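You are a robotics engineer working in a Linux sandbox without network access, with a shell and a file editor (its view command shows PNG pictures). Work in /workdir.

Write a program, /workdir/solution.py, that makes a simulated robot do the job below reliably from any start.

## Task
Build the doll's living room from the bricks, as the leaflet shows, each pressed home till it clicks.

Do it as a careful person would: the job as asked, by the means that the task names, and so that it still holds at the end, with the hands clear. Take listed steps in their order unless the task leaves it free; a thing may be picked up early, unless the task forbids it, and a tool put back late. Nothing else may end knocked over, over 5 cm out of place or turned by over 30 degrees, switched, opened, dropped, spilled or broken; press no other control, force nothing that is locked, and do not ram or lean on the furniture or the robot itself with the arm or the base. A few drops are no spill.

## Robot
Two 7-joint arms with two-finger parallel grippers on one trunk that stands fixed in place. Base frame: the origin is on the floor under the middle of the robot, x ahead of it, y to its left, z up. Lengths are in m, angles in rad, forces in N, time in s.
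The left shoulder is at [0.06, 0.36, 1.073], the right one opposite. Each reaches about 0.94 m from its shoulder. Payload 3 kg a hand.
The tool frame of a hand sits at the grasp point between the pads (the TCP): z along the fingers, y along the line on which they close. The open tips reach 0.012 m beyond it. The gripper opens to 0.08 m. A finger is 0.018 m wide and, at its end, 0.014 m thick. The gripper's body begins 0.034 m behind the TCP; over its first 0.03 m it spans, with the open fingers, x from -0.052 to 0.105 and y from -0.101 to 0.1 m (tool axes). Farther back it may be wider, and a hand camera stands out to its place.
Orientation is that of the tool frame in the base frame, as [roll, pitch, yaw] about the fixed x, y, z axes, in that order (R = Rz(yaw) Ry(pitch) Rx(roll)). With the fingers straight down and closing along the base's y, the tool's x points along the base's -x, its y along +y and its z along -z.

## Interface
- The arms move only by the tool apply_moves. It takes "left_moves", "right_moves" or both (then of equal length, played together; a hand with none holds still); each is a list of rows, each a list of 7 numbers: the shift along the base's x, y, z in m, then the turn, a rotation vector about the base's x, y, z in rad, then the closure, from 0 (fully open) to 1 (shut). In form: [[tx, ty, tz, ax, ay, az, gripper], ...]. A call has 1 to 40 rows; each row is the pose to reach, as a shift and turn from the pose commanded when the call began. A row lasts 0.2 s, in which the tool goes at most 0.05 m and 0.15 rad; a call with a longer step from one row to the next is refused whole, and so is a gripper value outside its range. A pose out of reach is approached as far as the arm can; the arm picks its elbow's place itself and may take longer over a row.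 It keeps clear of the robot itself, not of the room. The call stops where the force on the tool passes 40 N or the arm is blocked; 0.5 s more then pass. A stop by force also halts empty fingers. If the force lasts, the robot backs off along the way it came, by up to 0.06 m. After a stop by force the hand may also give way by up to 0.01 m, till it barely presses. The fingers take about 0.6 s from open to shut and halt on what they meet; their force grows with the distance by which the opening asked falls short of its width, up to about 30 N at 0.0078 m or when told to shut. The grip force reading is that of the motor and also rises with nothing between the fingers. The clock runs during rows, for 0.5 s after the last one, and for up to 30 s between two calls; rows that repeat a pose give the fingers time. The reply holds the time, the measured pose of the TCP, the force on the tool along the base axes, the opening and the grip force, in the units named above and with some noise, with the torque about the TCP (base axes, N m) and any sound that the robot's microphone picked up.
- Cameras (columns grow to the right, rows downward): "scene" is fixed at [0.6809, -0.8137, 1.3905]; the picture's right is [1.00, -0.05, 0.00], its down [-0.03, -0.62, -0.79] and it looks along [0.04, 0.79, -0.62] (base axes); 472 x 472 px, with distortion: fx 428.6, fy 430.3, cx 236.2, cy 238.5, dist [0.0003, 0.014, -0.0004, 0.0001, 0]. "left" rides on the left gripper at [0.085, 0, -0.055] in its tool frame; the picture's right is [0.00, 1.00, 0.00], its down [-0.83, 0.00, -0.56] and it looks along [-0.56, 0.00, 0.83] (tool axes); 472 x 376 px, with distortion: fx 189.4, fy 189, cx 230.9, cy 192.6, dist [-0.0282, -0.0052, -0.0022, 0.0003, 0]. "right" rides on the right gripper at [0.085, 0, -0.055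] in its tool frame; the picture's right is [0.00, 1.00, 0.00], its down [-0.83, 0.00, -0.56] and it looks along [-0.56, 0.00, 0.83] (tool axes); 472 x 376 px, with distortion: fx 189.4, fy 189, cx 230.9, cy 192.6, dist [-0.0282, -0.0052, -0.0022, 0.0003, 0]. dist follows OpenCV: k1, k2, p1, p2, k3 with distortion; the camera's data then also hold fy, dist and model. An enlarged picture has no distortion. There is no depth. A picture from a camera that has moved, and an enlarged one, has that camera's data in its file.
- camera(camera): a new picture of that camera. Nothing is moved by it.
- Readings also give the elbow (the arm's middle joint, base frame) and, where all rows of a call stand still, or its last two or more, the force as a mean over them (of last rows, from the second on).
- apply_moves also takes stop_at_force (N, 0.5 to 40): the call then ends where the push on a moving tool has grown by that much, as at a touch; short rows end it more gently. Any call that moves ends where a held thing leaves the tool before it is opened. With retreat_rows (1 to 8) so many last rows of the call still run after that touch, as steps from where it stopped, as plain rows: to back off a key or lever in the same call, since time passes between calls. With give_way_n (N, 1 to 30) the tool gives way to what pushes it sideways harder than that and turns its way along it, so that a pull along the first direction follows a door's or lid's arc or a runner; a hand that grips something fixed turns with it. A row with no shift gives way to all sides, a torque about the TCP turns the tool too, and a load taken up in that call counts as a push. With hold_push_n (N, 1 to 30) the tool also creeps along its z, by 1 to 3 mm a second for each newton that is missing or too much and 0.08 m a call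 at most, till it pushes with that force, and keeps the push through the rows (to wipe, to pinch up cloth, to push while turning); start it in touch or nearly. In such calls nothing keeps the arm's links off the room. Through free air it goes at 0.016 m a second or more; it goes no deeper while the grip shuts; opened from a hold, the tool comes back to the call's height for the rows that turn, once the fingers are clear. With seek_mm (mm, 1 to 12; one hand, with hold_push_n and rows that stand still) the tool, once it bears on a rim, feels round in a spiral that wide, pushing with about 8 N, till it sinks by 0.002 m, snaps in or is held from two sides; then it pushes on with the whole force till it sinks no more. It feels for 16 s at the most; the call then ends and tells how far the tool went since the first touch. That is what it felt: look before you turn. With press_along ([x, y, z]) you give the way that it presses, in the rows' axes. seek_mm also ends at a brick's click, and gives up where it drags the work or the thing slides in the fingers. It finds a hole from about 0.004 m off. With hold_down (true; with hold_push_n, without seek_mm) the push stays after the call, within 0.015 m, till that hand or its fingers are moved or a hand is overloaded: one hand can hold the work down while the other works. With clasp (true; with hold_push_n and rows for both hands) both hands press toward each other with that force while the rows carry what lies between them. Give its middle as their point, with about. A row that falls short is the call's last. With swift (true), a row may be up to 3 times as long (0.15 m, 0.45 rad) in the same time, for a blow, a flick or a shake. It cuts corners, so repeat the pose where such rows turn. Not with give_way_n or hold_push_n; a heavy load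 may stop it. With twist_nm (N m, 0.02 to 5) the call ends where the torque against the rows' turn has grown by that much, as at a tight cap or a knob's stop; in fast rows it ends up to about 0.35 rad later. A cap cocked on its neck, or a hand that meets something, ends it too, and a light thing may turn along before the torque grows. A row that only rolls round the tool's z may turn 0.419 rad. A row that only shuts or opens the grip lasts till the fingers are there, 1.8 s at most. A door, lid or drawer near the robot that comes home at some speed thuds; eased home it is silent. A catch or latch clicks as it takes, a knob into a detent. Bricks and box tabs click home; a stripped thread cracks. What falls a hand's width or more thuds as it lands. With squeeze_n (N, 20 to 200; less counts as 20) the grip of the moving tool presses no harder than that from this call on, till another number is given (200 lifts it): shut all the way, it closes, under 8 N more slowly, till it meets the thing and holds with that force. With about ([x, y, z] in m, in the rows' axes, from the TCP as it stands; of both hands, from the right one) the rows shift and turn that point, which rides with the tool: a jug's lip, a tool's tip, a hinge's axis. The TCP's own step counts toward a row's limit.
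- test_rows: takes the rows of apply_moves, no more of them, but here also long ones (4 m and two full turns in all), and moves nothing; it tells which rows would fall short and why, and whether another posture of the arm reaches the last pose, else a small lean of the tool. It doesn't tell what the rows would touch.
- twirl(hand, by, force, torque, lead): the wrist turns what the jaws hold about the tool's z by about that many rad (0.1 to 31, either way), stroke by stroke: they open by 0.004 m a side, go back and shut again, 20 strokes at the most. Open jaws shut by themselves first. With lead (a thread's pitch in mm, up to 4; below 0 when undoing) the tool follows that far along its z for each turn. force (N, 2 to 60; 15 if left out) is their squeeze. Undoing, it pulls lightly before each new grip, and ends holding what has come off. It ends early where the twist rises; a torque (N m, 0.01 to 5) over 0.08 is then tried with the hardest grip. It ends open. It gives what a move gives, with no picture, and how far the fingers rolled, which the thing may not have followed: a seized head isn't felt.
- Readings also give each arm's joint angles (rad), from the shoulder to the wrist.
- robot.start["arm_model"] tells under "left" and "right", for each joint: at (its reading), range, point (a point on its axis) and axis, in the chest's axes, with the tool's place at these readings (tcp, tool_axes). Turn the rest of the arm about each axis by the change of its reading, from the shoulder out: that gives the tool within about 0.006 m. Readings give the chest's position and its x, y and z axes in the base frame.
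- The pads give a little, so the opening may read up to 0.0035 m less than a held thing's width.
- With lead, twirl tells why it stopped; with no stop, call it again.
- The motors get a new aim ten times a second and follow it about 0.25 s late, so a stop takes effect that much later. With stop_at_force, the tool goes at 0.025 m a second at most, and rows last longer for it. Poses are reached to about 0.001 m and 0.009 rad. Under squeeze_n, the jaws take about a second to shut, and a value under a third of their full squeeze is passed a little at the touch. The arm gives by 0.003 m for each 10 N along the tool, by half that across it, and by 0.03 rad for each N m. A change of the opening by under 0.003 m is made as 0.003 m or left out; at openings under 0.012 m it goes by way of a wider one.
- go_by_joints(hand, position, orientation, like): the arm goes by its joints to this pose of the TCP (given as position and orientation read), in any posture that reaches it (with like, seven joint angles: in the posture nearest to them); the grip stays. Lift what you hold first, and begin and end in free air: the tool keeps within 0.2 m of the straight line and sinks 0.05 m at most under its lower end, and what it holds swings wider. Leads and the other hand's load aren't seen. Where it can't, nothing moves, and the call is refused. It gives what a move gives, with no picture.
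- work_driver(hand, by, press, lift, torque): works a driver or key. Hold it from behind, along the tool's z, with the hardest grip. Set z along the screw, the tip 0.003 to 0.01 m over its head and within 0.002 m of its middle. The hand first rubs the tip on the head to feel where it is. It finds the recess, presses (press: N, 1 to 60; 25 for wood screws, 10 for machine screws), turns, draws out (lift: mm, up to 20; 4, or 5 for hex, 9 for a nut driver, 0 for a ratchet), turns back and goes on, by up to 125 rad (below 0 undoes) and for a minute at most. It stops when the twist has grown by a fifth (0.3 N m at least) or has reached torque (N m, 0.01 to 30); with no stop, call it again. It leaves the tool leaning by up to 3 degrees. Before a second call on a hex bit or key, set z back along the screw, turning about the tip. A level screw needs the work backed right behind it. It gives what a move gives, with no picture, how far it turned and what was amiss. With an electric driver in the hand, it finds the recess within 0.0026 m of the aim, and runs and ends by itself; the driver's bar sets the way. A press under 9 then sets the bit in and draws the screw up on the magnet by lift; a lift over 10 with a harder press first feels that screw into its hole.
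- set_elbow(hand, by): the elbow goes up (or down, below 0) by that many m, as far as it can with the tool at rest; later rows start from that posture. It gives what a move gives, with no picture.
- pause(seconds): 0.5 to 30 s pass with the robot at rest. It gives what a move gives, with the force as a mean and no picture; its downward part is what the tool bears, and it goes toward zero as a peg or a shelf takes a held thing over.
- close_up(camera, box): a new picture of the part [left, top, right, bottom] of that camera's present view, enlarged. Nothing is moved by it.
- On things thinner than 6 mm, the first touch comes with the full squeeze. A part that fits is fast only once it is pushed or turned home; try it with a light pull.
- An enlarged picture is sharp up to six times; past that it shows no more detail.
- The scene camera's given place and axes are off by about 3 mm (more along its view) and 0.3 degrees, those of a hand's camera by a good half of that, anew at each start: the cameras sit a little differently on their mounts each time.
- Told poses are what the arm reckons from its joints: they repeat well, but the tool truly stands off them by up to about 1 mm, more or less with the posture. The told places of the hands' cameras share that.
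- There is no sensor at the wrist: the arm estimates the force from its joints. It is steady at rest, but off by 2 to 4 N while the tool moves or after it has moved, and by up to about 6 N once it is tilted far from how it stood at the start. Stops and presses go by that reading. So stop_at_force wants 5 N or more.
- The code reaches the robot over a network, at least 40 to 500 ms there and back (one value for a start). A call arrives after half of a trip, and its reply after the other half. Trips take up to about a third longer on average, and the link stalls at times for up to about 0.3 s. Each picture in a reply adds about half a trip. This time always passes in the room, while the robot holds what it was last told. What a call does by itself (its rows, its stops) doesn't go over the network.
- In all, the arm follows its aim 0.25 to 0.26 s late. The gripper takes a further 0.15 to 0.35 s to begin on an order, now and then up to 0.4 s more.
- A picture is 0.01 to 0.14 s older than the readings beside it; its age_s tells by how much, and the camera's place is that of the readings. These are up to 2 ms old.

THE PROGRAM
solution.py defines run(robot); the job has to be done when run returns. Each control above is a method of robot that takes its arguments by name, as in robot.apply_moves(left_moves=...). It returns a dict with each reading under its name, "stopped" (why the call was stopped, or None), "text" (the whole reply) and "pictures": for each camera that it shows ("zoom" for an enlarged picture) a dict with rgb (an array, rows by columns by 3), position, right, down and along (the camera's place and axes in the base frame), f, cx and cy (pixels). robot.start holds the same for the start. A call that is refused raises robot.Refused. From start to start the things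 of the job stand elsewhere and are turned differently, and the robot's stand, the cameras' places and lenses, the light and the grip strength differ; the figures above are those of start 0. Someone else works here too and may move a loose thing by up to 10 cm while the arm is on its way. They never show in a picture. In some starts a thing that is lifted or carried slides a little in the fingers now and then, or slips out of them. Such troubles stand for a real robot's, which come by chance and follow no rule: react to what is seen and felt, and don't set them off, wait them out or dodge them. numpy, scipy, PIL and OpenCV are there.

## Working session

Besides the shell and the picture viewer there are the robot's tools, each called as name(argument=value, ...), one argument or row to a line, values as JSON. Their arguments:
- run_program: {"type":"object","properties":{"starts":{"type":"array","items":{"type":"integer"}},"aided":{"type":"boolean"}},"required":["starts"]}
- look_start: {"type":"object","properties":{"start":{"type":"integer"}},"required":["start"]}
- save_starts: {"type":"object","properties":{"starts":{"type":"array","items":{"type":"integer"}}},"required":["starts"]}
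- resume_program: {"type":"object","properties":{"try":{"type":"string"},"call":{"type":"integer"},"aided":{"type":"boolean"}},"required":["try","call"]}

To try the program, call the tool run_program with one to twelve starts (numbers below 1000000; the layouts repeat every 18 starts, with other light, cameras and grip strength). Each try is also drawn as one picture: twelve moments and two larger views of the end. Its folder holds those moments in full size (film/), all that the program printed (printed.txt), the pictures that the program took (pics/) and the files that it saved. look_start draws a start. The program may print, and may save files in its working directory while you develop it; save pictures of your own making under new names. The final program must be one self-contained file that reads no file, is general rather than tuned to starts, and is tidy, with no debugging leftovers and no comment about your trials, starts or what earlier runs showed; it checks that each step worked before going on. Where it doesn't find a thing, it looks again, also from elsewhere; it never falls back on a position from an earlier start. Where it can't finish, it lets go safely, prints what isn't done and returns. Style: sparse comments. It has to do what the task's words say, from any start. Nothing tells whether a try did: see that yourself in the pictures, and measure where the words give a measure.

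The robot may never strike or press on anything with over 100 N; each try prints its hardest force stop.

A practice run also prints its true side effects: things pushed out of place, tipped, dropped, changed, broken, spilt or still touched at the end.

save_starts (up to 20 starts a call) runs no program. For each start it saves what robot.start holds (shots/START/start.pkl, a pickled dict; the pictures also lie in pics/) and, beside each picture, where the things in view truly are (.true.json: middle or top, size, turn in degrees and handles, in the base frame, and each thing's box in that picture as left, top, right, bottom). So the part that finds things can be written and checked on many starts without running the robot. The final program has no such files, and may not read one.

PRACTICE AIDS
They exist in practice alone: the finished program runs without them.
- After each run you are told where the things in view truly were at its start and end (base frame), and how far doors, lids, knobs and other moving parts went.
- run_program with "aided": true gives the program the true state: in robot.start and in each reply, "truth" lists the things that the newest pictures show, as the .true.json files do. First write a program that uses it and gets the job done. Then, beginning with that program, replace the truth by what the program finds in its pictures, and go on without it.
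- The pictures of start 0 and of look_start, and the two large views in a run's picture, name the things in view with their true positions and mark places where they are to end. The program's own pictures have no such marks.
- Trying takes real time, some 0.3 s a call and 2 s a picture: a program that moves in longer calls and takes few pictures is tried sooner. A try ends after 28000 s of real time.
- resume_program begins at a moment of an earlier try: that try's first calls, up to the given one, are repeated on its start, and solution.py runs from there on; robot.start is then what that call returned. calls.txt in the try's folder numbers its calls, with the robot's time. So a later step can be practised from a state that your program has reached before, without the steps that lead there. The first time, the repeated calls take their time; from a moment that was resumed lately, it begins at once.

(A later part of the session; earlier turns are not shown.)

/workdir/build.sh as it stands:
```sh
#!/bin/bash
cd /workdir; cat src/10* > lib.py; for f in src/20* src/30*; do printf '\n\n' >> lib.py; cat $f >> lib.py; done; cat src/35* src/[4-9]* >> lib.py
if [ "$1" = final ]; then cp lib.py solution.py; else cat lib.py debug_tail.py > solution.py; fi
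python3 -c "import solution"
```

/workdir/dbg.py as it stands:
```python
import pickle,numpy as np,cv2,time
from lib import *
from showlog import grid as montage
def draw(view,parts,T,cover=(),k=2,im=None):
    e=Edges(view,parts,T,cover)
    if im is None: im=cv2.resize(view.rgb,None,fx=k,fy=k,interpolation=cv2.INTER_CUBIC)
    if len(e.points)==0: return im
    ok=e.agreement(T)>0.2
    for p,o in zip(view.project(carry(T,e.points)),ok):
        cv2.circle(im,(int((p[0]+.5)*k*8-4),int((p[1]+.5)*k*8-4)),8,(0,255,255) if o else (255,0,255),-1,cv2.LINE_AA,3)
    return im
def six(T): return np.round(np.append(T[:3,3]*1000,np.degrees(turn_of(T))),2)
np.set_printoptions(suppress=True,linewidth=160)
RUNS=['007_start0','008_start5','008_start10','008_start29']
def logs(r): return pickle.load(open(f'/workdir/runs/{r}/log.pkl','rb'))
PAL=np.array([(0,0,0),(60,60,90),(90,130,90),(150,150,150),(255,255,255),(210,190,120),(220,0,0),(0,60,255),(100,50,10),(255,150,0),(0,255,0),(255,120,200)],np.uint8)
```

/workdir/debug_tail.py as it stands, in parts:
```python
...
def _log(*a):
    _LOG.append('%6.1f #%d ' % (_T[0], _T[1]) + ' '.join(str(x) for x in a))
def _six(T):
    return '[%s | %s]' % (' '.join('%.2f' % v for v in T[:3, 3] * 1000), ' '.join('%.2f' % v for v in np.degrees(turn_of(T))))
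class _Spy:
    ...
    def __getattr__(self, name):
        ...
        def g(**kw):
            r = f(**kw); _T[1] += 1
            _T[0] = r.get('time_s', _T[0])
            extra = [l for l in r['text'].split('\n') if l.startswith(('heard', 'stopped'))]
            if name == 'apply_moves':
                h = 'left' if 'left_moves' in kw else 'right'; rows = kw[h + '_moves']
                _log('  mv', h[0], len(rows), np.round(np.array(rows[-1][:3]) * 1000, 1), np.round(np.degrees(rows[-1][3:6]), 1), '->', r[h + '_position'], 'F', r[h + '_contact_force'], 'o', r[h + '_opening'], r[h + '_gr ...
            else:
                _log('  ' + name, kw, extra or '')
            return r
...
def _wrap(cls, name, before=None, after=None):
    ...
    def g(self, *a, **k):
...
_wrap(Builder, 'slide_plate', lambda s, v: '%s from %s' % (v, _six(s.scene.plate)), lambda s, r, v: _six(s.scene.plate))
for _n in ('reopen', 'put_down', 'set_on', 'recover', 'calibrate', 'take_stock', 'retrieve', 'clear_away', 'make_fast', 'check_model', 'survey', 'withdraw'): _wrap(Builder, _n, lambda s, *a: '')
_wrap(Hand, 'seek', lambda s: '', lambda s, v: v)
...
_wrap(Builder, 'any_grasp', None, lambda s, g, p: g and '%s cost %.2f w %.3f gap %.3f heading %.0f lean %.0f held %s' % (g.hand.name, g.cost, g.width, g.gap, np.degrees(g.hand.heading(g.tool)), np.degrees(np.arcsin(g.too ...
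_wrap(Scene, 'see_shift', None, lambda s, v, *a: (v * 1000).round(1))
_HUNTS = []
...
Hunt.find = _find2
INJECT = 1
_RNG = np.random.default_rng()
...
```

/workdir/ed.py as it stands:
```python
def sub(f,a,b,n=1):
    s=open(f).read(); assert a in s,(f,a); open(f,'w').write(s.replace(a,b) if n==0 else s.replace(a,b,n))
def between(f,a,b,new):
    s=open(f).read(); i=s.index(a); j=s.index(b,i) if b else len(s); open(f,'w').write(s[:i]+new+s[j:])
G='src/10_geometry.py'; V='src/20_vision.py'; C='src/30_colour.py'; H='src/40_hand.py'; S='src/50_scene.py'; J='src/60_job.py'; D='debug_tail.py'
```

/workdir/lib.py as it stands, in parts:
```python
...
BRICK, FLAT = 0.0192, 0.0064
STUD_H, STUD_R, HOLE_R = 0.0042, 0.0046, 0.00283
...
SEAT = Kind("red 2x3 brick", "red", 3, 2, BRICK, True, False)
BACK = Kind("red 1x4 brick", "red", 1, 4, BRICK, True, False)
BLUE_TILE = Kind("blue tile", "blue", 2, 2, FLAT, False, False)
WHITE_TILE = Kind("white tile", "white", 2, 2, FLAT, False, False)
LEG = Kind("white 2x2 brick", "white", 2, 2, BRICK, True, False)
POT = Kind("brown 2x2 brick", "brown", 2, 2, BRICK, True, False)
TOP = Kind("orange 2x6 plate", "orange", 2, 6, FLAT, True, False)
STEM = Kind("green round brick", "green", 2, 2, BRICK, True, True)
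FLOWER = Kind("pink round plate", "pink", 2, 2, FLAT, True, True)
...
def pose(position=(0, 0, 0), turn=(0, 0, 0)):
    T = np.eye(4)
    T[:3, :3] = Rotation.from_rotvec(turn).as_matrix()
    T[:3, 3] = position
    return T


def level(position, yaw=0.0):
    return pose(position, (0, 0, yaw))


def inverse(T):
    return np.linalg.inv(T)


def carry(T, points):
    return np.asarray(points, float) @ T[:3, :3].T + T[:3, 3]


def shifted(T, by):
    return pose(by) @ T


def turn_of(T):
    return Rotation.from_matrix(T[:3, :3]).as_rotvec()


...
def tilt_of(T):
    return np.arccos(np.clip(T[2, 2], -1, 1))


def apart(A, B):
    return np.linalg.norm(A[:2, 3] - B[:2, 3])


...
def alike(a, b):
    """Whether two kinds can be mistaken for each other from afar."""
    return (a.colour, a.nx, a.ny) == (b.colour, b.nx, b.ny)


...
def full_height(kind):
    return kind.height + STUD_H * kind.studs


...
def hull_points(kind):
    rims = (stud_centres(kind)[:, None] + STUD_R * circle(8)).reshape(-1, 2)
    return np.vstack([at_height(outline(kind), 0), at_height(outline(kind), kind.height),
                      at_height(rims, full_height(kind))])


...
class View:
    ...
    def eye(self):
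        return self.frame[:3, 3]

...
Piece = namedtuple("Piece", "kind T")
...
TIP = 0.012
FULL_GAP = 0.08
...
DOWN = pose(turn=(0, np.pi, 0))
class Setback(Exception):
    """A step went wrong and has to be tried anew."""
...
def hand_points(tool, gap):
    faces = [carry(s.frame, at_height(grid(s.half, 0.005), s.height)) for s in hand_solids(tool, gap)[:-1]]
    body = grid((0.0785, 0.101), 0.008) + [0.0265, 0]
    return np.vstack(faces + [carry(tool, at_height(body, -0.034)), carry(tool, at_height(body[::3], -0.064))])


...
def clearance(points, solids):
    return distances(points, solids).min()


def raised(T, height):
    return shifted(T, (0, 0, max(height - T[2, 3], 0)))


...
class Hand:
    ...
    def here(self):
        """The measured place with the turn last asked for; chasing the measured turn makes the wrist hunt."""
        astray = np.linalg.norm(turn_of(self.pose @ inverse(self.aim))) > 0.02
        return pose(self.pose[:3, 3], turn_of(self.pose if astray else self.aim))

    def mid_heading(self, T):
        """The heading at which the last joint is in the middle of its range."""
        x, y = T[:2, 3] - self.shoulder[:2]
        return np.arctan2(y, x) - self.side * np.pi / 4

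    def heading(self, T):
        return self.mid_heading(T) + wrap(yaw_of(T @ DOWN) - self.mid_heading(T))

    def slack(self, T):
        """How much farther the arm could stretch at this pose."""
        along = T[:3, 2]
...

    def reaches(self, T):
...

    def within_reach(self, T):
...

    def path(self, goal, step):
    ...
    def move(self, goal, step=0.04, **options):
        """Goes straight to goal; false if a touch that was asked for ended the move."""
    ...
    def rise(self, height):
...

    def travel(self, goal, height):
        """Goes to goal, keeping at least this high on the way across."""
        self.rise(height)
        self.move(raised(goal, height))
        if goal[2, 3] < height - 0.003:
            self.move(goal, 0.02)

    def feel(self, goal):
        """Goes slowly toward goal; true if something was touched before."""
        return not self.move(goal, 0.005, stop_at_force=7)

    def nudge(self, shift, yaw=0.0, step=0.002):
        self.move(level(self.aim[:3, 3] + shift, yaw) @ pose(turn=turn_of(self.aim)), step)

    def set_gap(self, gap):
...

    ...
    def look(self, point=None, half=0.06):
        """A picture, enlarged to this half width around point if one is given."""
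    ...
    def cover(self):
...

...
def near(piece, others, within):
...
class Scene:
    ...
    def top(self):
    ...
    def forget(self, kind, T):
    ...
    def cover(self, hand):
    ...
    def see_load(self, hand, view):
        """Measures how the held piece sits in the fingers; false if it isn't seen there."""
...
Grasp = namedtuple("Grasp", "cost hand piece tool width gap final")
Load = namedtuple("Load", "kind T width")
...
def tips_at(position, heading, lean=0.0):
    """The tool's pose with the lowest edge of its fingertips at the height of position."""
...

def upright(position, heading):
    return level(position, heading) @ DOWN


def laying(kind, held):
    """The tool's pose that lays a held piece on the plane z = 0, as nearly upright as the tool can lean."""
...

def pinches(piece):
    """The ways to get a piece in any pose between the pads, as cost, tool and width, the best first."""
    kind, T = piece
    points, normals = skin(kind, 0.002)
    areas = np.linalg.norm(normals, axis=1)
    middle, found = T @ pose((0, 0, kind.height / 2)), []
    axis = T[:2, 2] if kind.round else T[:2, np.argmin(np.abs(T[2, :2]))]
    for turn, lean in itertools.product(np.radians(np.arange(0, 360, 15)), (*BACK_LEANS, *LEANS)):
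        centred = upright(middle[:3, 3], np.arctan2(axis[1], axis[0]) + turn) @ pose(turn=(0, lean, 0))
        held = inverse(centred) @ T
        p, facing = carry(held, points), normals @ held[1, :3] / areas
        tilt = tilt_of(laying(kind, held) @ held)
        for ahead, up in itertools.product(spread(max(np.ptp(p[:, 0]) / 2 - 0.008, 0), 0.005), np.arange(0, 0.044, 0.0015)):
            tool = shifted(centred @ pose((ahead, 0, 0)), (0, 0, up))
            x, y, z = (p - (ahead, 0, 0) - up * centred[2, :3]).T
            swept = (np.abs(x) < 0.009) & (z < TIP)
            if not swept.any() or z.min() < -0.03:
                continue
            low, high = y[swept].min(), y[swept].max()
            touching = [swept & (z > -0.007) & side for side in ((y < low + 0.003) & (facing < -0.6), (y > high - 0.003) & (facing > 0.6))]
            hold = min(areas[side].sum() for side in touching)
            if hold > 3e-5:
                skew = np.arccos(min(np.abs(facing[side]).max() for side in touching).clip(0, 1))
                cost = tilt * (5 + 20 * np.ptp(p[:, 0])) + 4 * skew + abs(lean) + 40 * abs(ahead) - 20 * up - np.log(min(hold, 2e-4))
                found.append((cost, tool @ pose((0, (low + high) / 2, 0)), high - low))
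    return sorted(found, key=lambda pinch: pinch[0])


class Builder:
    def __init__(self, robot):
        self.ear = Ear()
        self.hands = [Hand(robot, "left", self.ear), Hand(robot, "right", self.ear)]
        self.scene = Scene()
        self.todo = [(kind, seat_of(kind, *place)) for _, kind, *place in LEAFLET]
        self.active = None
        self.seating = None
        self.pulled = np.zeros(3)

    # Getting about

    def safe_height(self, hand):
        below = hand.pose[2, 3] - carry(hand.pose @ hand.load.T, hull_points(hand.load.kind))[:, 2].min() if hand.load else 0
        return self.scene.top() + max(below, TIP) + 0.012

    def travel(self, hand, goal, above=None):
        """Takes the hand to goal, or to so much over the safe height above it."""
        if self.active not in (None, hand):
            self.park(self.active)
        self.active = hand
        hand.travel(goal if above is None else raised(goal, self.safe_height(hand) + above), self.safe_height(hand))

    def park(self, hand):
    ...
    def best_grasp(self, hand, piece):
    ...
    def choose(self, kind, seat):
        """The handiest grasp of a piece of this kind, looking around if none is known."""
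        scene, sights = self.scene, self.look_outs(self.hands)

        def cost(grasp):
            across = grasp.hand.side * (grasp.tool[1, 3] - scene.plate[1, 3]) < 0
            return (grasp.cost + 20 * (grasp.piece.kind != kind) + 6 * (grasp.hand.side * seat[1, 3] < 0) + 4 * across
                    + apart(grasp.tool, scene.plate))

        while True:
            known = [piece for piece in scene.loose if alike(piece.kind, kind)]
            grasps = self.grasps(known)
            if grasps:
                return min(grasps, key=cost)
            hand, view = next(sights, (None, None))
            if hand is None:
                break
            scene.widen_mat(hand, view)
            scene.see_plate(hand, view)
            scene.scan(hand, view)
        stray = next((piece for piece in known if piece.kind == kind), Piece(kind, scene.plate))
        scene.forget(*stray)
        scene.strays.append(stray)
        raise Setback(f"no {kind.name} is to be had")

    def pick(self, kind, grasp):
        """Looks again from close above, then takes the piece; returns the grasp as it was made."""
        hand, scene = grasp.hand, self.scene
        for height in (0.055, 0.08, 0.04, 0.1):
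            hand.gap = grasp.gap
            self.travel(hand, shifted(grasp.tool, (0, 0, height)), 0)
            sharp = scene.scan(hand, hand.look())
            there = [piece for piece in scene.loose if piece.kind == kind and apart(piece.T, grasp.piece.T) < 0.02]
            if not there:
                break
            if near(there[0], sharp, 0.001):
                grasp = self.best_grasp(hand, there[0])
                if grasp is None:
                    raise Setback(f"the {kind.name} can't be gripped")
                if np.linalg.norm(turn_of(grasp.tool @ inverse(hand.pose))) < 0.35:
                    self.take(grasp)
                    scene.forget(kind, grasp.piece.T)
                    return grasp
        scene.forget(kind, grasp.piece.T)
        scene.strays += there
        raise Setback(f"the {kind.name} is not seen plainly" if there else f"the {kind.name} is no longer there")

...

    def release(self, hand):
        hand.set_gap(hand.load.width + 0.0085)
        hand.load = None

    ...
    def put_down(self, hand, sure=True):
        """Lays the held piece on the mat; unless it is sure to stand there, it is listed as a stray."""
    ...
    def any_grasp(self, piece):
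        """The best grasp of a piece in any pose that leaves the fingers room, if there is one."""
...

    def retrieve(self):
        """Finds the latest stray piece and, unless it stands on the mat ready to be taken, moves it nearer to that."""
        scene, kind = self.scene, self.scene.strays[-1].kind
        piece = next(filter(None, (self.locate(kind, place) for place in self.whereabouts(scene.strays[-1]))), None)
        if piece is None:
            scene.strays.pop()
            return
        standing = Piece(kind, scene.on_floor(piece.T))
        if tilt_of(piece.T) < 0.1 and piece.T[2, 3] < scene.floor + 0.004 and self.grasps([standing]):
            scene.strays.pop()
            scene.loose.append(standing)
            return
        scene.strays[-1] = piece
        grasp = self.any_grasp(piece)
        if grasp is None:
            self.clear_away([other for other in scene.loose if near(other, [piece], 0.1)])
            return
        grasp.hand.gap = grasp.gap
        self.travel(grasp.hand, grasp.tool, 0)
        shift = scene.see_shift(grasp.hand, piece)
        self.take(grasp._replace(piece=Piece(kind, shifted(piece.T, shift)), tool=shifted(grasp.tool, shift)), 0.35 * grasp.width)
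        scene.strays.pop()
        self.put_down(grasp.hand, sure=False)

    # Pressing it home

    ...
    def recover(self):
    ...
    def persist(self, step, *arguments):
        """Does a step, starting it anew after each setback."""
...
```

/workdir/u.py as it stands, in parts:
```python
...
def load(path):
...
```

```bash
cd /workdir && python3 - <<'E'
from ed import *
# travel by way of upright poses
sub(H,'''def raised(T, height):''','''def upright(position, heading):
    return level(position, heading) @ DOWN


def raised(T, height):''')
sub(J,'''def upright(position, heading):
    return level(position, heading) @ DOWN


''','')
sub(H,'''        self.rise(height)
        self.move(raised(goal, height))
        if goal[2, 3] < height - 0.003:
''','''        self.rise(height)
        above = raised(goal, height)
        if min(map(self.slack, self.path(above, 0.04))) < min(self.slack(self.aim), self.slack(above), 0) - 0.003:
            for T in (self.aim, above):
                self.move(self.within_reach(upright(T[:3, 3], self.heading(T))))
        self.move(above)
        if apart(self.pose, above) > 0.02:
            raise Setback("the arm falls short")
        if goal[2, 3] < height - 0.003:
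''')
sub(J,'''    def safe_height(self, hand):
        below = hand.pose[2, 3] - carry(hand.pose @ hand.load.T, hull_points(hand.load.kind))[:, 2].min() if hand.load else 0
        return self.scene.top() + max(below, TIP) + 0.012
''','''    def safe_height(self, hand, *goals):
        hull = carry(hand.load.T, hull_points(hand.load.kind)) if hand.load else np.zeros((1, 3))
        return self.scene.top() + max(TIP, *(-(hull @ T[2, :3]).min() for T in (hand.pose, *goals))) + 0.012
''')
sub(J,'''        self.active = hand
        hand.travel(goal if above is None else raised(goal, self.safe_height(hand) + above), self.safe_height(hand))
''','''        self.active, height = hand, self.safe_height(hand, goal)
        hand.travel(goal if above is None else raised(goal, height + above), height)
''')
# choose / pick
sub(J,'''            known = [piece for piece in scene.loose if alike(piece.kind, kind)]
''','''            known = [piece for piece in scene.loose
                     if piece.kind == kind or (alike(piece.kind, kind) and not near(piece, self.ruled_out, 0.01))]
''')
sub(J,'''        self.pulled = np.zeros(3)

''','''        self.ruled_out = []
        self.pulled = np.zeros(3)

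''')
between(J,'''            there = [piece for piece in scene.loose if piece.kind == kind and apart''','''    def release(self, hand):''','''            there = [piece for piece in scene.loose if alike(piece.kind, kind) and near(piece, [grasp.piece], 0.03)]
            if not there:
                raise Setback(f"the {kind.name} is no longer there")
            piece = min(there, key=lambda piece: apart(piece.T, grasp.piece.T))
            if not near(piece, sharp, 0.001):
                continue
            if piece.kind != kind:
                self.ruled_out.append(piece)
                raise Setback(f"that is no {kind.name}")
            grasp = self.best_grasp(hand, piece)
            if grasp is None:
                raise Setback(f"the {kind.name} can't be gripped")
            if np.linalg.norm(turn_of(grasp.tool @ inverse(hand.pose))) < 0.35:
                self.take(grasp)
                scene.forget(*piece)
                return grasp
        scene.forget(*piece)
        scene.strays.append(Piece(kind, piece.T))
        raise Setback(f"the {kind.name} is not seen plainly")

    def take(self, grasp, give=0.004):
        hand, (kind, T) = grasp.hand, grasp.piece
        hand.gap = grasp.gap
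        hand.move(raised(grasp.tool, max(carry(T, hull_points(kind))[:, 2].max(), T[2, 3] + BRICK + STUD_H) + TIP + 0.008), 0.02)
        self.close_on(grasp, give)

    def close_on(self, grasp, give):
        """Goes the last bit and shuts; the piece may measure so much less than the grasp's width."""
        hand, (kind, T) = grasp.hand, grasp.piece
        if hand.feel(grasp.tool):
            if (inverse(grasp.tool) @ hand.pose)[2, 3] < -0.002:
                raise Setback("the fingers met something on the way")
            hand.nudge(-0.001 * grasp.tool[:3, 2])
        hand.set_gap(0)
        if not -give < hand.opening - grasp.width < 0.003:
            hand.set_gap(grasp.gap)
            raise Setback(f"the grip on the {kind.name} missed")
        held = inverse(hand.here()) @ T
        hand.load = Load(kind, shifted(held, (0, -carry(held, (0, 0, kind.height / 2))[1], 0)), hand.opening)

''')
sub(J,'''        tilt = tilt_of(laying(kind, held) @ held)
''','''        tilt = 1.2 if topsy_turvy(held) else tilt_of(laying(kind, held) @ held)
''')
sub(J,'''def pinches(piece):''','''def topsy_turvy(held):
    """Whether a piece's top faces away from the hand that holds it."""
    return tilt_of(held) < 0.4


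def pinches(piece):''')
sub(J,'''    def retrieve(self):''','''    def counter_grasp(self, taker, giver):
        """The best grasp, from its top, of the piece that the other hand holds out."""
        piece, grasps = Piece(giver.load.kind, giver.pose @ giver.load.T), []
        for cost, relative, width in pinches(Piece(piece.kind, np.eye(4))):
            tool, gap = piece.T @ relative, width + 0.014
            if gap <= FULL_GAP and taker.reaches(tool) and all(
                    clearance(hand_points(tool, opening), giver.cover()) > 0.004 for opening in (width, gap)):
                grasps.append(Grasp(cost + 0.2 * abs(taker.heading(tool) - taker.mid_heading(tool)), taker, piece, tool, width, gap, False))
                if cost > grasps[0].cost:
                    break
        if not grasps:
            raise Setback(f"the {piece.kind.name} can't be handed over")
        return min(grasps, key=lambda grasp: grasp.cost)

    def turn_over(self, giver):
        """Passes a piece to the other hand, fingers facing fingers, so that its top comes up; returns that hand."""
        taker, height, back = self.hands[giver.side > 0], self.scene.floor + 0.2, pose((0, 0, -0.04))
        giver.rise(height)
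        try:
            giver.travel(pose((0.72, 0, height), (-giver.side * np.pi / 2, 0, 0)) @ DOWN, height)
            self.scene.see_load(giver, giver.look(giver.pose[:3, 3], 0.08))
            grasp = self.counter_grasp(taker, giver)
            taker.gap = grasp.gap
            for tool in (grasp.tool @ back @ back @ back, grasp.tool @ back):
                taker.move(tool)
            self.close_on(grasp, 0.004)
            self.release(giver)
            self.active = taker
        finally:
            for hand in (giver, taker):
                hand.move(hand.aim @ back, 0.015)
            self.park(self.hands[self.active.side > 0])
            self.active.move(upright((0.72, 0.15 * self.active.side, height), self.active.heading(self.active.aim)))
        return taker

    def retrieve(self):''')
sub(J,'''        self.put_down(grasp.hand, sure=False)

    # Pressing''','''        self.put_down(self.turn_over(grasp.hand) if topsy_turvy(grasp.hand.load.T) else grasp.hand, sure=False)

    # Pressing''')
sub(D,"for _n in ('reopen',","for _n in ('turn_over', 'reopen',")
sub(D,"_wrap(Scene, 'see_shift'","_wrap(Builder, 'counter_grasp', None, lambda s, g, *a: '%s cost %.2f w %.3f heading %.0f held %s' % (g.hand.name, g.cost, g.width, np.degrees(g.hand.heading(g.tool)), _six(inverse(g.piece.T) @ g.tool @ DOWN)))\n_wrap(Scene, 'see_shift'")
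sub(D,"extra = [l for l in r['text'].split('\\n') if l.startswith(('heard', 'stopped'))]","extra = [l for l in r['text'].split('\\n') if l.startswith(('heard', 'stopped')) or 'short' in l or 'reach' in l]")
E
./build.sh; cat > t20.py <<'E'
from dbg import *
import types
st=pickle.load(open('shots/0/start.pkl','rb'))
R=types.SimpleNamespace(start=st)
b=Builder(R)
for kind in (BLUE_TILE,SEAT,BACK,TOP,STEM,FLOWER,LEG):
    T=pose((0.75,0.2,0.75+full_height(kind)),(np.pi,0,0))@level((0,0,0),0.3)
    b.scene.plate=level((0.75,-0.2,0.75)); b.active=b.hands[0]
    t=time.time(); g=b.any_grasp(Piece(kind,T))
    held=inverse(g.tool)@T
    giver=b.hands[0]; giver.load=Load(kind,held,g.width); giver.opening=g.width
    giver.pose=pose((0.72,0,0.95),(-np.pi/2,0,0))@DOWN
    c=b.counter_grasp(b.hands[1],giver)
    print(kind.name,'w %.3f'%g.width,six(held),'|| w %.3f'%c.width,six(inverse(c.piece.T)@c.tool@DOWN),np.degrees(b.hands[1].heading(c.tool)).round(),'%.1f s'%(time.time()-t))
E
python3 t20.py
```

```text
blue tile w 0.032 [-0.   0.   8.8 -0.   0.   0. ] || w 0.032 [  0.    0.   12.2  -0.   -0.  -90. ] 90.0 4.0 s
red 2x3 brick w 0.048 [ 0.   0.   0.9 -0.   0.  90. ] || w 0.032 [  0.    0.   20.1   0.   -0.  180. ] 90.0 5.5 s
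red 1x4 brick w 0.064 [-0.   0.  -0.6 -0.   0.   0. ] || w 0.016 [  0.    0.   20.1  -0.   -0.  -90. ] 90.0 4.8 s
orange 2x6 plate w 0.032 [ 0.   0.   5.8 -0.   0.  90. ] || w 0.032 [ 0.   24.87 12.2   0.   -0.   90.  ] -0.0 8.0 s
green round brick w 0.032 [  0.     0.     0.9   -0.     0.   -12.81] || w 0.032 [  0.    0.   20.1  -0.   -0.  -90. ] 77.0 3.0 s
pink round plate w 0.032 [   0.      0.      5.8    -0.      0.   -177.81] || w 0.032 [ 0.   0.  12.2  0.  -0.  75. ] 77.0 2.3 s
white 2x2 brick w 0.032 [-0.   0.   0.9 -0.   0.   0. ] || w 0.032 [  0.    0.   20.1  -0.   -0.  -90. ] 90.0 3.9 s
```

```bash
cd /workdir && sed -i 's/^INJECT = 1/INJECT = 0/' debug_tail.py && ./build.sh && cat > exp_flip.py <<'E'

def _build(self):
    for hand in self.hands:
        self.park(hand)
    for step, hand in itertools.product((self.survey, self.calibrate), self.hands):
        self.persist(step, hand)
    kinds = [SEAT, LEG, TOP, BACK, BLUE_TILE, STEM, FLOWER, WHITE_TILE, POT]
    _RNG.shuffle(kinds)
    for kind in kinds[:4]:
        gs = [g for g in self.grasps([p for p in self.scene.loose if p.kind == kind]) if tilt_of(g.tool @ DOWN) < 0.1]
        if not gs:
            print('no', kind.name); continue
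        try:
            _log('add ======== 0 %s [' % kind.name)
            g = self.pick(kind, min(gs, key=lambda g: g.cost))
            hand = g.hand
            hand.load = hand.load._replace(T=hand.load.T @ pose((0, 0, kind.height), (np.pi, 0, 0)))
            self.scene.see_load = lambda *a: False
            _log('INJECTED flip')
            hand = self.turn_over(hand)
            del self.scene.see_load
            hand.load = hand.load._replace(T=hand.load.T @ pose((0, 0, kind.height), (np.pi, 0, 0)))
            self.travel(hand, hand.within_reach(upright((0.75, 0.2 * hand.side, self.scene.floor + 0.15), hand.heading(hand.aim))))
            _l = globals()['laying']
            globals()['laying'] = lambda k, h: shifted(tips_at((0, 0, 0.001), 0, 0), (0, 0, max(-carry(tips_at((0, 0, 0.001), 0, 0) @ h, hull_points(k))[:, 2].min(), 0)))
            try:
                self.put_down(hand, sure=False)
            finally:
                globals()['laying'] = _l
            self.recover()
            print(kind.name, 'done', len(self.scene.loose))
        except Setback as e:
            self.scene.__dict__.pop('see_load', None)
            print(kind.name, e); self.recover()
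Builder.build = _build
E
cat lib.py debug_tail.py exp_flip.py > solution.py
```

```text
(no output)
```

run_program(
  starts=[207,205,200],
)

```text
start 207: the program ran to its end; ended at 585 s after 260 calls; force stops 0; side effects: none; picture: runs/020_start207/film.png
truly, at the start (base frame, m): beige base plate middle [0.76, -0.065, 0.751], turned -92.0 degrees; red two-by-three brick middle [0.889, 0.298, 0.758], turned -91.0 degrees; red two-by-three brick middle [0.767, 0.297, 0.758], turned 91.0 degrees; red two-by-three brick middle [0.758, -0.236, 0.758], turned 87.0 degrees; red two-by-three brick middle [0.696, -0.423, 0.758], turned 88.0 degrees; red two-by-three brick middle [0.824, -0.237, 0.758], turned -92.0 degrees; red two-by-three brick middle [0.762, 0.222, 0.758], turned -90.0 degrees; blue two-by-two building tile middle [0.828, 0.23, 0.749], turned 87.0 degrees; white two-by-two building tile middle [0.756, -0.305, 0.749], turned -87.0 degrees; white two-by-two building tile middle [0.822, -0.382, 0.749], turned -95.0 degrees; blue two-by-two building tile middle [0.698, 0.122, 0.749], turned 89.0 degrees; red one-by-four brick middle [0.69, 0.201, 0.758], turned 89.0 degrees; red one-by-four brick middle [0.691, 0.295, 0.758], turned 90.0 degrees; red two-by-three brick middle [0.824, 0.299, 0.758], turned 93.0 degrees; red two-by-three brick middle [0.818, -0.312, 0.758], turned -90.0 degrees; white two-by-two brick middle [0.89, 0.23, 0.758], turned 89.0 degrees
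truly, at the end (base frame, m): beige base plate middle [0.681, -0.027, 0.751], turned -91.0 degrees; red two-by-three brick middle [0.889, 0.298, 0.758], turned -91.0 degrees; red two-by-three brick middle [0.767, 0.297, 0.758], turned 91.0 degrees; red two-by-three brick middle [0.758, -0.236, 0.758], turned 87.0 degrees; red two-by-three brick middle [0.696, -0.423, 0.758], turned 88.0 degrees; red two-by-three brick middle [0.824, -0.237, 0.758], turned -92.0 degrees; red two-by-three brick middle [0.762, 0.222, 0.758], turned -90.0 degrees; blue two-by-two building tile middle [0.828, 0.23, 0.749], turned 87.0 degrees; white two-by-two building tile middle [0.756, -0.305, 0.749], turned -87.0 degrees; white two-by-two building tile middle [0.822, -0.382, 0.749], turned -95.0 degrees; blue two-by-two building tile middle [0.69, -0.358, 0.749], turned 180.0 degrees; red one-by-four brick middle [0.69, 0.201, 0.758], turned 89.0 degrees; red one-by-four brick middle [0.708, 0.126, 0.758], turned 87.0 degrees; red two-by-three brick middle [0.824, 0.299, 0.758], turned 93.0 degrees; red two-by-three brick middle [0.818, -0.312, 0.758], turned -90.0 degrees; white two-by-two brick middle [0.89, 0.23, 0.758], turned 89.0 degrees
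white 2x2 brick done 20
no orange 2x6 plate
blue tile the grip on the blue tile missed
red 1x4 brick done 20
not built: the last 20 pieces of the leaflet, from the red 2x3 brick on
clicks 0 pulled [-0.08   0.038  0.   ]
sim 585 real 870

start 205: the program ran to its end; ended at 581 s after 253 calls; force stops 0; side effects: none; picture: runs/020_start205/film.png
truly, at the start (base frame, m): beige base plate middle [0.765, -0.034, 0.751], turned -91.0 degrees; red two-by-three brick middle [0.892, 0.33, 0.758], turned -91.0 degrees; red two-by-three brick middle [0.771, 0.329, 0.758], turned 91.0 degrees; red two-by-three brick middle [0.764, -0.205, 0.758], turned 87.0 degrees; red two-by-three brick middle [0.702, -0.392, 0.758], turned 88.0 degrees; red two-by-three brick middle [0.829, -0.206, 0.758], turned -91.0 degrees; red two-by-three brick middle [0.766, 0.253, 0.758], turned -90.0 degrees; blue two-by-two building tile middle [0.832, 0.262, 0.749], turned 87.0 degrees; white two-by-two building tile middle [0.762, -0.274, 0.749], turned -87.0 degrees; white two-by-two building tile middle [0.828, -0.35, 0.749], turned -95.0 degrees; blue two-by-two building tile middle [0.703, 0.153, 0.749], turned 89.0 degrees; red one-by-four brick middle [0.694, 0.232, 0.758], turned 89.0 degrees; red one-by-four brick middle [0.695, 0.326, 0.758], turned 90.0 degrees; red two-by-three brick middle [0.828, 0.33, 0.758], turned 93.0 degrees; red two-by-three brick middle [0.824, -0.281, 0.758], turned -89.0 degrees; white two-by-two brick middle [0.894, 0.261, 0.758], turned 90.0 degrees
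truly, at the end (base frame, m): beige base plate middle [0.685, 0.004, 0.751], turned -90.0 degrees; red two-by-three brick middle [0.892, 0.33, 0.758], turned -91.0 degrees; red two-by-three brick middle [0.771, 0.329, 0.758], turned 91.0 degrees; red two-by-three brick middle [0.764, -0.205, 0.758], turned 87.0 degrees; red two-by-three brick middle [0.701, -0.392, 0.758], turned 88.0 degrees; red two-by-three brick middle [0.829, -0.206, 0.758], turned -91.0 degrees; red two-by-three brick middle [0.766, 0.253, 0.758], turned -90.0 degrees; blue two-by-two building tile middle [0.832, 0.262, 0.749], turned 87.0 degrees; white two-by-two building tile middle [0.761, -0.274, 0.749], turned -87.0 degrees; white two-by-two building tile middle [0.828, -0.35, 0.749], turned -95.0 degrees; blue two-by-two building tile middle [0.709, 0.162, 0.749], turned 92.0 degrees; red one-by-four brick middle [0.694, 0.232, 0.758], turned 89.0 degrees; red one-by-four brick middle [0.695, 0.326, 0.758], turned 90.0 degrees; red two-by-three brick middle [0.828, 0.33, 0.758], turned 93.0 degrees; red two-by-three brick middle [0.824, -0.281, 0.758], turned -89.0 degrees; white two-by-two brick middle [0.894, 0.261, 0.758], turned 90.0 degrees
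no orange 2x6 plate
white 2x2 brick done 20
blue tile done 20
green round brick done 20
not built: the last 20 pieces of the leaflet, from the red 2x3 brick on
clicks 0 pulled [-0.08   0.038  0.   ]
sim 581 real 924

start 200: the program ran to its end; ended at 803 s after 335 calls; force stops 0; side effects: none; picture: runs/020_start200/film.png
truly, at the start (base frame, m): beige base plate middle [0.76, -0.017, 0.751], turned -89.0 degrees; red two-by-three brick middle [0.875, 0.351, 0.758], turned -89.0 degrees; red two-by-three brick middle [0.753, 0.345, 0.758], turned 93.0 degrees; red two-by-three brick middle [0.766, -0.188, 0.758], turned 89.0 degrees; red two-by-three brick middle [0.71, -0.378, 0.758], turned 90.0 degrees; red two-by-three brick middle [0.831, -0.187, 0.758], turned -89.0 degrees; red two-by-three brick middle [0.751, 0.27, 0.758], turned -88.0 degrees; blue two-by-two building tile middle [0.816, 0.281, 0.749], turned 89.0 degrees; white two-by-two building tile middle [0.766, -0.257, 0.749], turned -85.0 degrees; white two-by-two building tile middle [0.835, -0.331, 0.749], turned -93.0 degrees; blue two-by-two building tile middle [0.691, 0.167, 0.749], turned 91.0 degrees; red one-by-four brick middle [0.68, 0.246, 0.758], turned 91.0 degrees; red one-by-four brick middle [0.678, 0.34, 0.758], turned 92.0 degrees; red two-by-three brick middle [0.81, 0.349, 0.758], turned 95.0 degrees; red two-by-three brick middle [0.828, -0.262, 0.758], turned -87.0 degrees; white two-by-two brick middle [0.879, 0.282, 0.758], turned 92.0 degrees
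truly, at the end (base frame, m): beige base plate middle [0.7, 0.032, 0.751], turned -89.0 degrees; red two-by-three brick middle [0.874, 0.351, 0.758], turned -89.0 degrees; red two-by-three brick middle [0.753, 0.345, 0.758], turned 93.0 degrees; red two-by-three brick middle [0.769, -0.148, 0.758], turned 91.0 degrees; red two-by-three brick middle [0.71, -0.378, 0.758], turned 90.0 degrees; red two-by-three brick middle [0.831, -0.187, 0.758], turned -89.0 degrees; red two-by-three brick middle [0.751, 0.27, 0.758], turned -88.0 degrees; blue two-by-two building tile middle [0.816, 0.281, 0.749], turned 89.0 degrees; white two-by-two building tile middle [0.766, -0.257, 0.749], turned -85.0 degrees; white two-by-two building tile middle [0.778, -0.388, 0.749], turned -90.0 degrees; blue two-by-two building tile middle [0.721, 0.16, 0.749], turned 179.0 degrees; red one-by-four brick middle [0.699, 0.223, 0.758], turned 88.0 degrees; red one-by-four brick middle [0.678, 0.34, 0.758], turned 92.0 degrees; red two-by-three brick middle [0.81, 0.349, 0.758], turned 95.0 degrees; red two-by-three brick middle [0.828, -0.262, 0.758], turned -87.0 degrees; white two-by-two brick middle [0.879, 0.283, 0.758], turned 92.0 degrees
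white tile done 20
red 1x4 brick done 20
blue tile done 20
red 2x3 brick done 20
not built: the last 20 pieces of the leaflet, from the red 2x3 brick on
clicks 0 pulled [-0.061  0.048  0.   ]
sim 803 real 1356
```

```bash
cd /workdir && python3 hs.py 020_start207 020_start205 020_start200 | sed -E 's/ t [0-9]+//g' | cut -c1-400; n=$(grep -n "grip on the blue" runs/020_start207/log.txt | head -1 | cut -d: -f1); sed -n "$((n-22)),$((n+10))p" runs/020_start207/log.txt | grep -v identify | cut -c1-200; echo; grep -h -A7 "counter_grasp" runs/020_start200/log.txt | cut -c1-170 | head -34
```

```text
020_start207
#44 0 white 2x2 brick  flip | #74 [797 118 769 /177 z 23.1 s0.98 w0.77 G(left 14.43 0.032 0.046 0 -0) | #106 [816 -173 745 /2 z -0.5 s0.96 w0.99
#112 0 blue tile  flip | #142 [689 -359 770 /180 z 24.5 s0.45 w0.36 G(right 17.02 0.037 0.045 105 -0) <<retrieve the grip on the blue tile missed #148>> | #158 [689 -357 754 /179 z 8.0 s0.98 w-0.02
#194 0 red 1x4 brick  flip | #224 [739 -181 767 /177 z 21.4 s0.97 w0.89 G(right 14.09 0.064 0.078 -90 -0) | #258 [708 125 746 /0 z -0.0 s0.96 w1.00
020_start205
#44 0 white 2x2 brick  flip | #74 [810 152 771 /178 z 23.5 s0.99 w0.86 G(left 14.39 0.032 0.046 -90 -0) | #108 [696 -319 747 /2 z 0.3 s0.95 w0.97
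#114 0 blue tile  flip | #146 [773 -415 753 /177 z 5.5 s0.97 w1.17 G(right 15.75 0.032 0.046 -90 -0) | #180 [709 162 746 /3 z -1.0 s0.99 w1.38
#185 0 green round brick  flip | #218 [761 -416 770 /179 z 22.5 s0.92 w0.50 G(right 14.40 0.032 0.046 -5 -0) | #251 [767 185 746 /1 z -1.4 s0.93 w0.62
020_start200
#44 0 white tile  flip | #75 [809 164 752 /180 z 6.9 s0.97 w1.35 G(left 15.12 0.032 0.046 89 -0) | #108 [779 -390 746 /7 z 0.9 s0.82 w1.30 G(right 9.58 0.032 0.046 179 -0) | #128 [777 -390 746 /2 z 0.3 s0.87 w1.32
#134 0 red 1x4 brick  flip | #164 [763 -133 767 /177 z 21.4 s0.96 w0.87 G(right 14.07 0.064 0.078 -90 -0) | #198 [698 214 744 /2 z -1.0 s0.84 w0.96
#203 0 blue tile  flip | #233 [833 -332 751 /180 z 5.7 s0.95 w1.22 G(right 15.51 0.032 0.046 -45 -0) | #266 [720 166 744 /3 z -1.6 s0.97 w1.40
#272 0 red 2x3 brick  flip | #301 [813 171 767 /178 z 22.0 s0.98 w1.11 G(left 14.54 0.048 0.062 -0 -0) | #333 [769 -150 745 /0 z -0.1 s0.77 w0.91
 296.4 #136     misfit 0.0000
 296.4 #136 locate blue tile [ 0.691 -0.356  0.753]
 303.6 #137   mv r 14 [ -0.    0.7 -19.5] [ -0.   -0.  -89.7] -> [0.6905, -0.3571, 0.8763] F [1.0, -0.8, -1.2] o 0.08 0.0  
 303.6 #138   close_up {'camera': 'right', 'box': [108, 71, 353, 267]} 
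 303.6 #138     fit track_plate base plate [0.00 0.00 0.00 | 0.00 0.00 -0.00] 0.00
 307.8 #139   mv r 14 [ 0.4  0.8 -0.5] [-0.  0. 90.] -> [0.6905, -0.3564, 0.8752] F [-0.4, -0.6, -1.1] o 0.08 0.1  
 307.8 #140   close_up {'camera': 'right', 'box': [107, 71, 353, 268]} 
 307.8 #140     fit track_plate base plate [0.00 0.00 0.00 | 0.00 0.00 -0.00] 0.00
 312.0 #141   mv r 14 [ 0.3 -0.1  0.5] [-0.  0. 90.] -> [0.6911, -0.3555, 0.8757] F [-0.4, 0.4, -2.2] o 0.08 0.0  
 312.0 #142   close_up {'camera': 'right', 'box': [108, 72, 354, 267]} 
 312.0 #142     fit track_plate base plate [0.00 0.00 0.00 | 0.00 0.00 -0.00] 0.00
 312.0 #142     hunt [689.02 -359.73 770.68 | -179.99 0.58 -0.00] tilt 180 z 24.5 score 0.45 worth 0.36 t 3
 312.0 #142     locate => [689.02 -359.73 770.68 | -179.99 0.58 -0.00]
 312.0 #142     any_grasp => right cost 17.02 w 0.037 gap 0.045 heading 105 lean -0 held [3.70 0.77 5.80 | 0.01 -0.01 -75.00]
 331.0 #143   mv r 12 [ -2.   -0.7 -42.8] [ -0.    0.  -75.4] -> [0.6895, -0.3564, 0.8331] F [0.0, 1.2, -1.0] o 0.0451 0.0  
 331.0 #144   close_up {'camera': 'right', 'box': [100, 89, 364, 299]} 
 331.0 #144     fit see_shift blue tile [1.34 -3.12 -0.02 | 0.10 0.22 0.13] 0.33
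 331.0 #144     see_shift => [ 0. -0. -0.]
 332.3 #145   mv r 1 [ -0.5   0.5 -19.7] [ 0. -0.  0.] -> [0.6891, -0.3564, 0.8136] F [-0.4, -0.2, -1.8] o 0.0451 0.0  
 335.0 #146   mv r 10 [ -0.1   0.5 -37.8] [ 0. -0.  0.] -> [0.6883, -0.355, 0.7756] F [-0.5, -0.4, -0.7] o 0.0451 0.0 {'stop_at_force': 7} 
 336.8 #147   mv r 3 [0. 0. 0.] [-0.  0.  0.] -> [0.6883, -0.3555, 0.7757] F [0.0, 0.1, -1.2] o 0.0 17.4  
 338.6 #148   mv r 3 [0. 0. 0.] [-0.  0.  0.] -> [0.6883, -0.3555, 0.7757] F [0.0, 0.2, -1.2] o 0.0448 0.1  
 338.6 #148 SETBACK in retrieve the grip on the blue tile missed
 338.6 #148 recover 
 340.2 #149   mv r 5 [ 0.   0.  57.2] [0. 0. 0.] -> [0.688, -0.3558, 0.8332] F [-1.5, -0.3, -1.5] o 0.0448 0.1  
 342.1 #150   mv r 6 [ 0.   0.  62.3] [0. 0. 0.] -> [0.6881, -0.3558, 0.8951] F [-0.7, -0.3, -0.9] o 0.0448 0.0  
 342.1 #150 take_stock 
 342.1 #151   camera {'camera': 'right'} 
 342.1 #151     fit track_plate base plate [0.62 -0.46 -0.49 | -0.01 -0.00 0.33] 0.57
 342.1 #151     misfit 0.0000

 111.8 #49     counter_grasp => left cost 8.86 w 0.032 heading -91 held [-0.00 0.00 12.20 | 0.00 -0.00 0.00]
 118.4 #50   mv l 20 [ 100.1 -229.9  -33.3] [-47.3 -63.  -63.4] -> [0.7004, 0.1893, 0.953] F [-1.3, 0.9, 0.7] o 0.046 0.0  
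 120.1 #51   mv l 5 [ 21.9 -50.3  -7.3] [-16.1  -2.1 -16.2] -> [0.7231, 0.1391, 0.9456] F [-2.3, 2.1, 0.1] o 0.046 0.0  
 121.6 #52   mv l 4 [ -0.8 -79.4  -0. ] [ 0. -0.  0.] -> [0.7219, 0.0592, 0.9453] F [-2.0, 1.9, -0.8] o 0.046 0.1  
 124.3 #53   mv l 10 [  0.  -39.5   0.4] [ 0. -0. -0.] -> [0.7214, 0.0201, 0.946] F [-0.1, 1.8, -1.2] o 0.046 0.1 {'stop_at_force': 7} 
 126.1 #54   mv l 3 [0. 0. 0.] [-0.  0. -0.] -> [0.7209, 0.0191, 0.9459] F [-4.2, 1.1, 0.8] o 0.0309 42.2  
 127.8 #55   mv r 3 [0. 0. 0.] [ 0. -0.  0.] -> [0.72, 0.0003, 0.9455] F [3.5, 1.3, 3.8] o 0.0397 0.0  
 129.5 #56   mv r 5 [  0. -40.   0.] [ 0. -0. -0.] -> [0.7204, -0.04, 0.9456] F [3.9, 1.8, 3.2] o 0.0397 0.1  
--
 194.2 #84     counter_grasp => right cost 8.86 w 0.032 heading 90 held [0.00 0.00 12.20 | 0.00 -0.00 0.00]
 200.8 #85   mv r 20 [100.2 229.1 -32.5] [ 47.5 -62.6  62.8] -> [0.6996, -0.19, 0.9533] F [2.1, 1.9, 3.3] o 0.0456 0.1  
 202.6 #86   mv r 5 [21.9 50.1 -7.1] [16.1 -2.2 16. ] -> [0.7212, -0.1398, 0.9464] F [4.0, 2.4, 4.0] o 0.0456 0.1  
 204.1 #87   mv r 4 [ 0.8 79.7 -0.3] [-0.  0. -0.] -> [0.7227, -0.0602, 0.9457] F [3.0, 1.4, 3.0] o 0.0456 0.0  
 207.0 #88   mv r 11 [-0.9 40.1  0.4] [-0.  0. -0.] -> [0.7218, -0.0197, 0.9465] F [3.1, 1.7, 3.6] o 0.0456 0.0 {'stop_at_force': 7} 
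 208.7 #89   mv r 3 [0. 0. 0.] [0. 0. 0.] -> [0.7221, -0.0198, 0.9464] F [5.0, 1.7, 3.4] o 0.0307 41.7  
 210.3 #90   mv l 3 [0. 0. 0.] [ 0. -0.  0.] -> [0.7212, -0.0002, 0.9463] F [-0.6, 0.0, 0.4] o 0.0382 0.0  
 212.0 #91   mv l 5 [ 0. 40.  0.] [-0. -0.  0.] -> [0.7221, 0.04, 0.9471] F [-0.8, -1.5, 0.6] o 0.0382 0.1  
--
 310.7 #138     counter_grasp => right cost 8.40 w 0.064 heading 90 held [-0.00 0.00 18.60 | 0.00 0.00 180.00]
 318.5 #139   mv r 20 [ 99.1 230.2 -34.1] [ 47.8 -62.6  62.4] -> [0.6989, -0.1896, 0.9526] F [3.7, 0.8, 3.6] o 0.0796 0.1  
 320.2 #140   mv r 5 [21.7 50.4 -7.5] [16.1 -2.2 16. ] -> [0.7209, -0.1398, 0.9449] F [2.8, 2.1, 3.9] o 0.0796 0.0  
 321.9 #141   mv r 5 [-0.6 80.2  0.5] [-0. -0. -0.] -> [0.7201, -0.0596, 0.9451] F [3.1, 1.7, 3.1] o 0.0796 0.1  
 325.0 #142   mv r 11 [ 0.1 40.   0.5] [0. 0. 0.] -> [0.7203, -0.0192, 0.9458] F [3.5, 2.0, 3.9] o 0.0796 0.1 {'stop_at_force': 7} 
 326.7 #143   mv r 3 [0. 0. 0.] [ 0.  0. -0.] -> [0.7209, -0.0192, 0.9459] F [4.2, 2.8, 3.9] o 0.0632 41.8  
 328.4 #144   mv l 3 [0. 0. 0.] [ 0. -0.  0.] -> [0.7216, -0.0006, 0.9463] F [-0.8, -0.6, 0.1] o 0.0235 0.0  
 330.1 #145   mv l 5 [ 0. 40.  0.] [ 0. -0.  0.] -> [0.7214, 0.0395, 0.946] F [-1.1, -0.7, -0.5] o 0.0235 0.1  
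--
 402.1 #174     counter_grasp => left cost 8.38 w 0.016 heading -93 held [-0.00 -0.00 20.10 | -0.00 -0.00 -90.00]
 412.0 #175   mv l 20 [ 103.7 -230.4  -34.2] [-49.3 -61.9 -64.7] -> [0.706, 0.1899, 0.9521] F [-0.5, 1.2, -0.1] o 0.0294 0.0  
 413.7 #176   mv l 5 [ 22.7 -50.4  -7.5] [-16.2  -1.4 -16.6] -> [0.7277, 0.1396, 0.9449] F [0.4, 1.7, 0.9] o 0.0294 0.2  
 415.5 #177   mv l 5 [ -4.7 -80.8   1.1] [ 0. -0.  0.] -> [0.7235, 0.0579, 0.946] F [-1.7, 1.2, -0.4] o 0.0294 0.1  
 418.2 #178   mv l 10 [ -2.8 -39.1   0.2] [ 0. -0.  0.] -> [0.7206, 0.0186, 0.9465] F [-0.2, 1.6, 0.5] o 0.0294 0.0 {'stop_at_force': 7} 
 419.9 #179   mv l 3 [0. 0. 0.] [ 0. -0. -0.] -> [0.7194, 0.0182, 0.9464] F [-4.2, 1.3, 0.3] o 0.0149 41.8  
 421.6 #180   mv r 3 [0. 0. 0.] [ 0. -0.  0.] -> [0.7186, 0.0011, 0.9454] F [4.2, 2.2, 2.8] o 0.0712 0.1  
```

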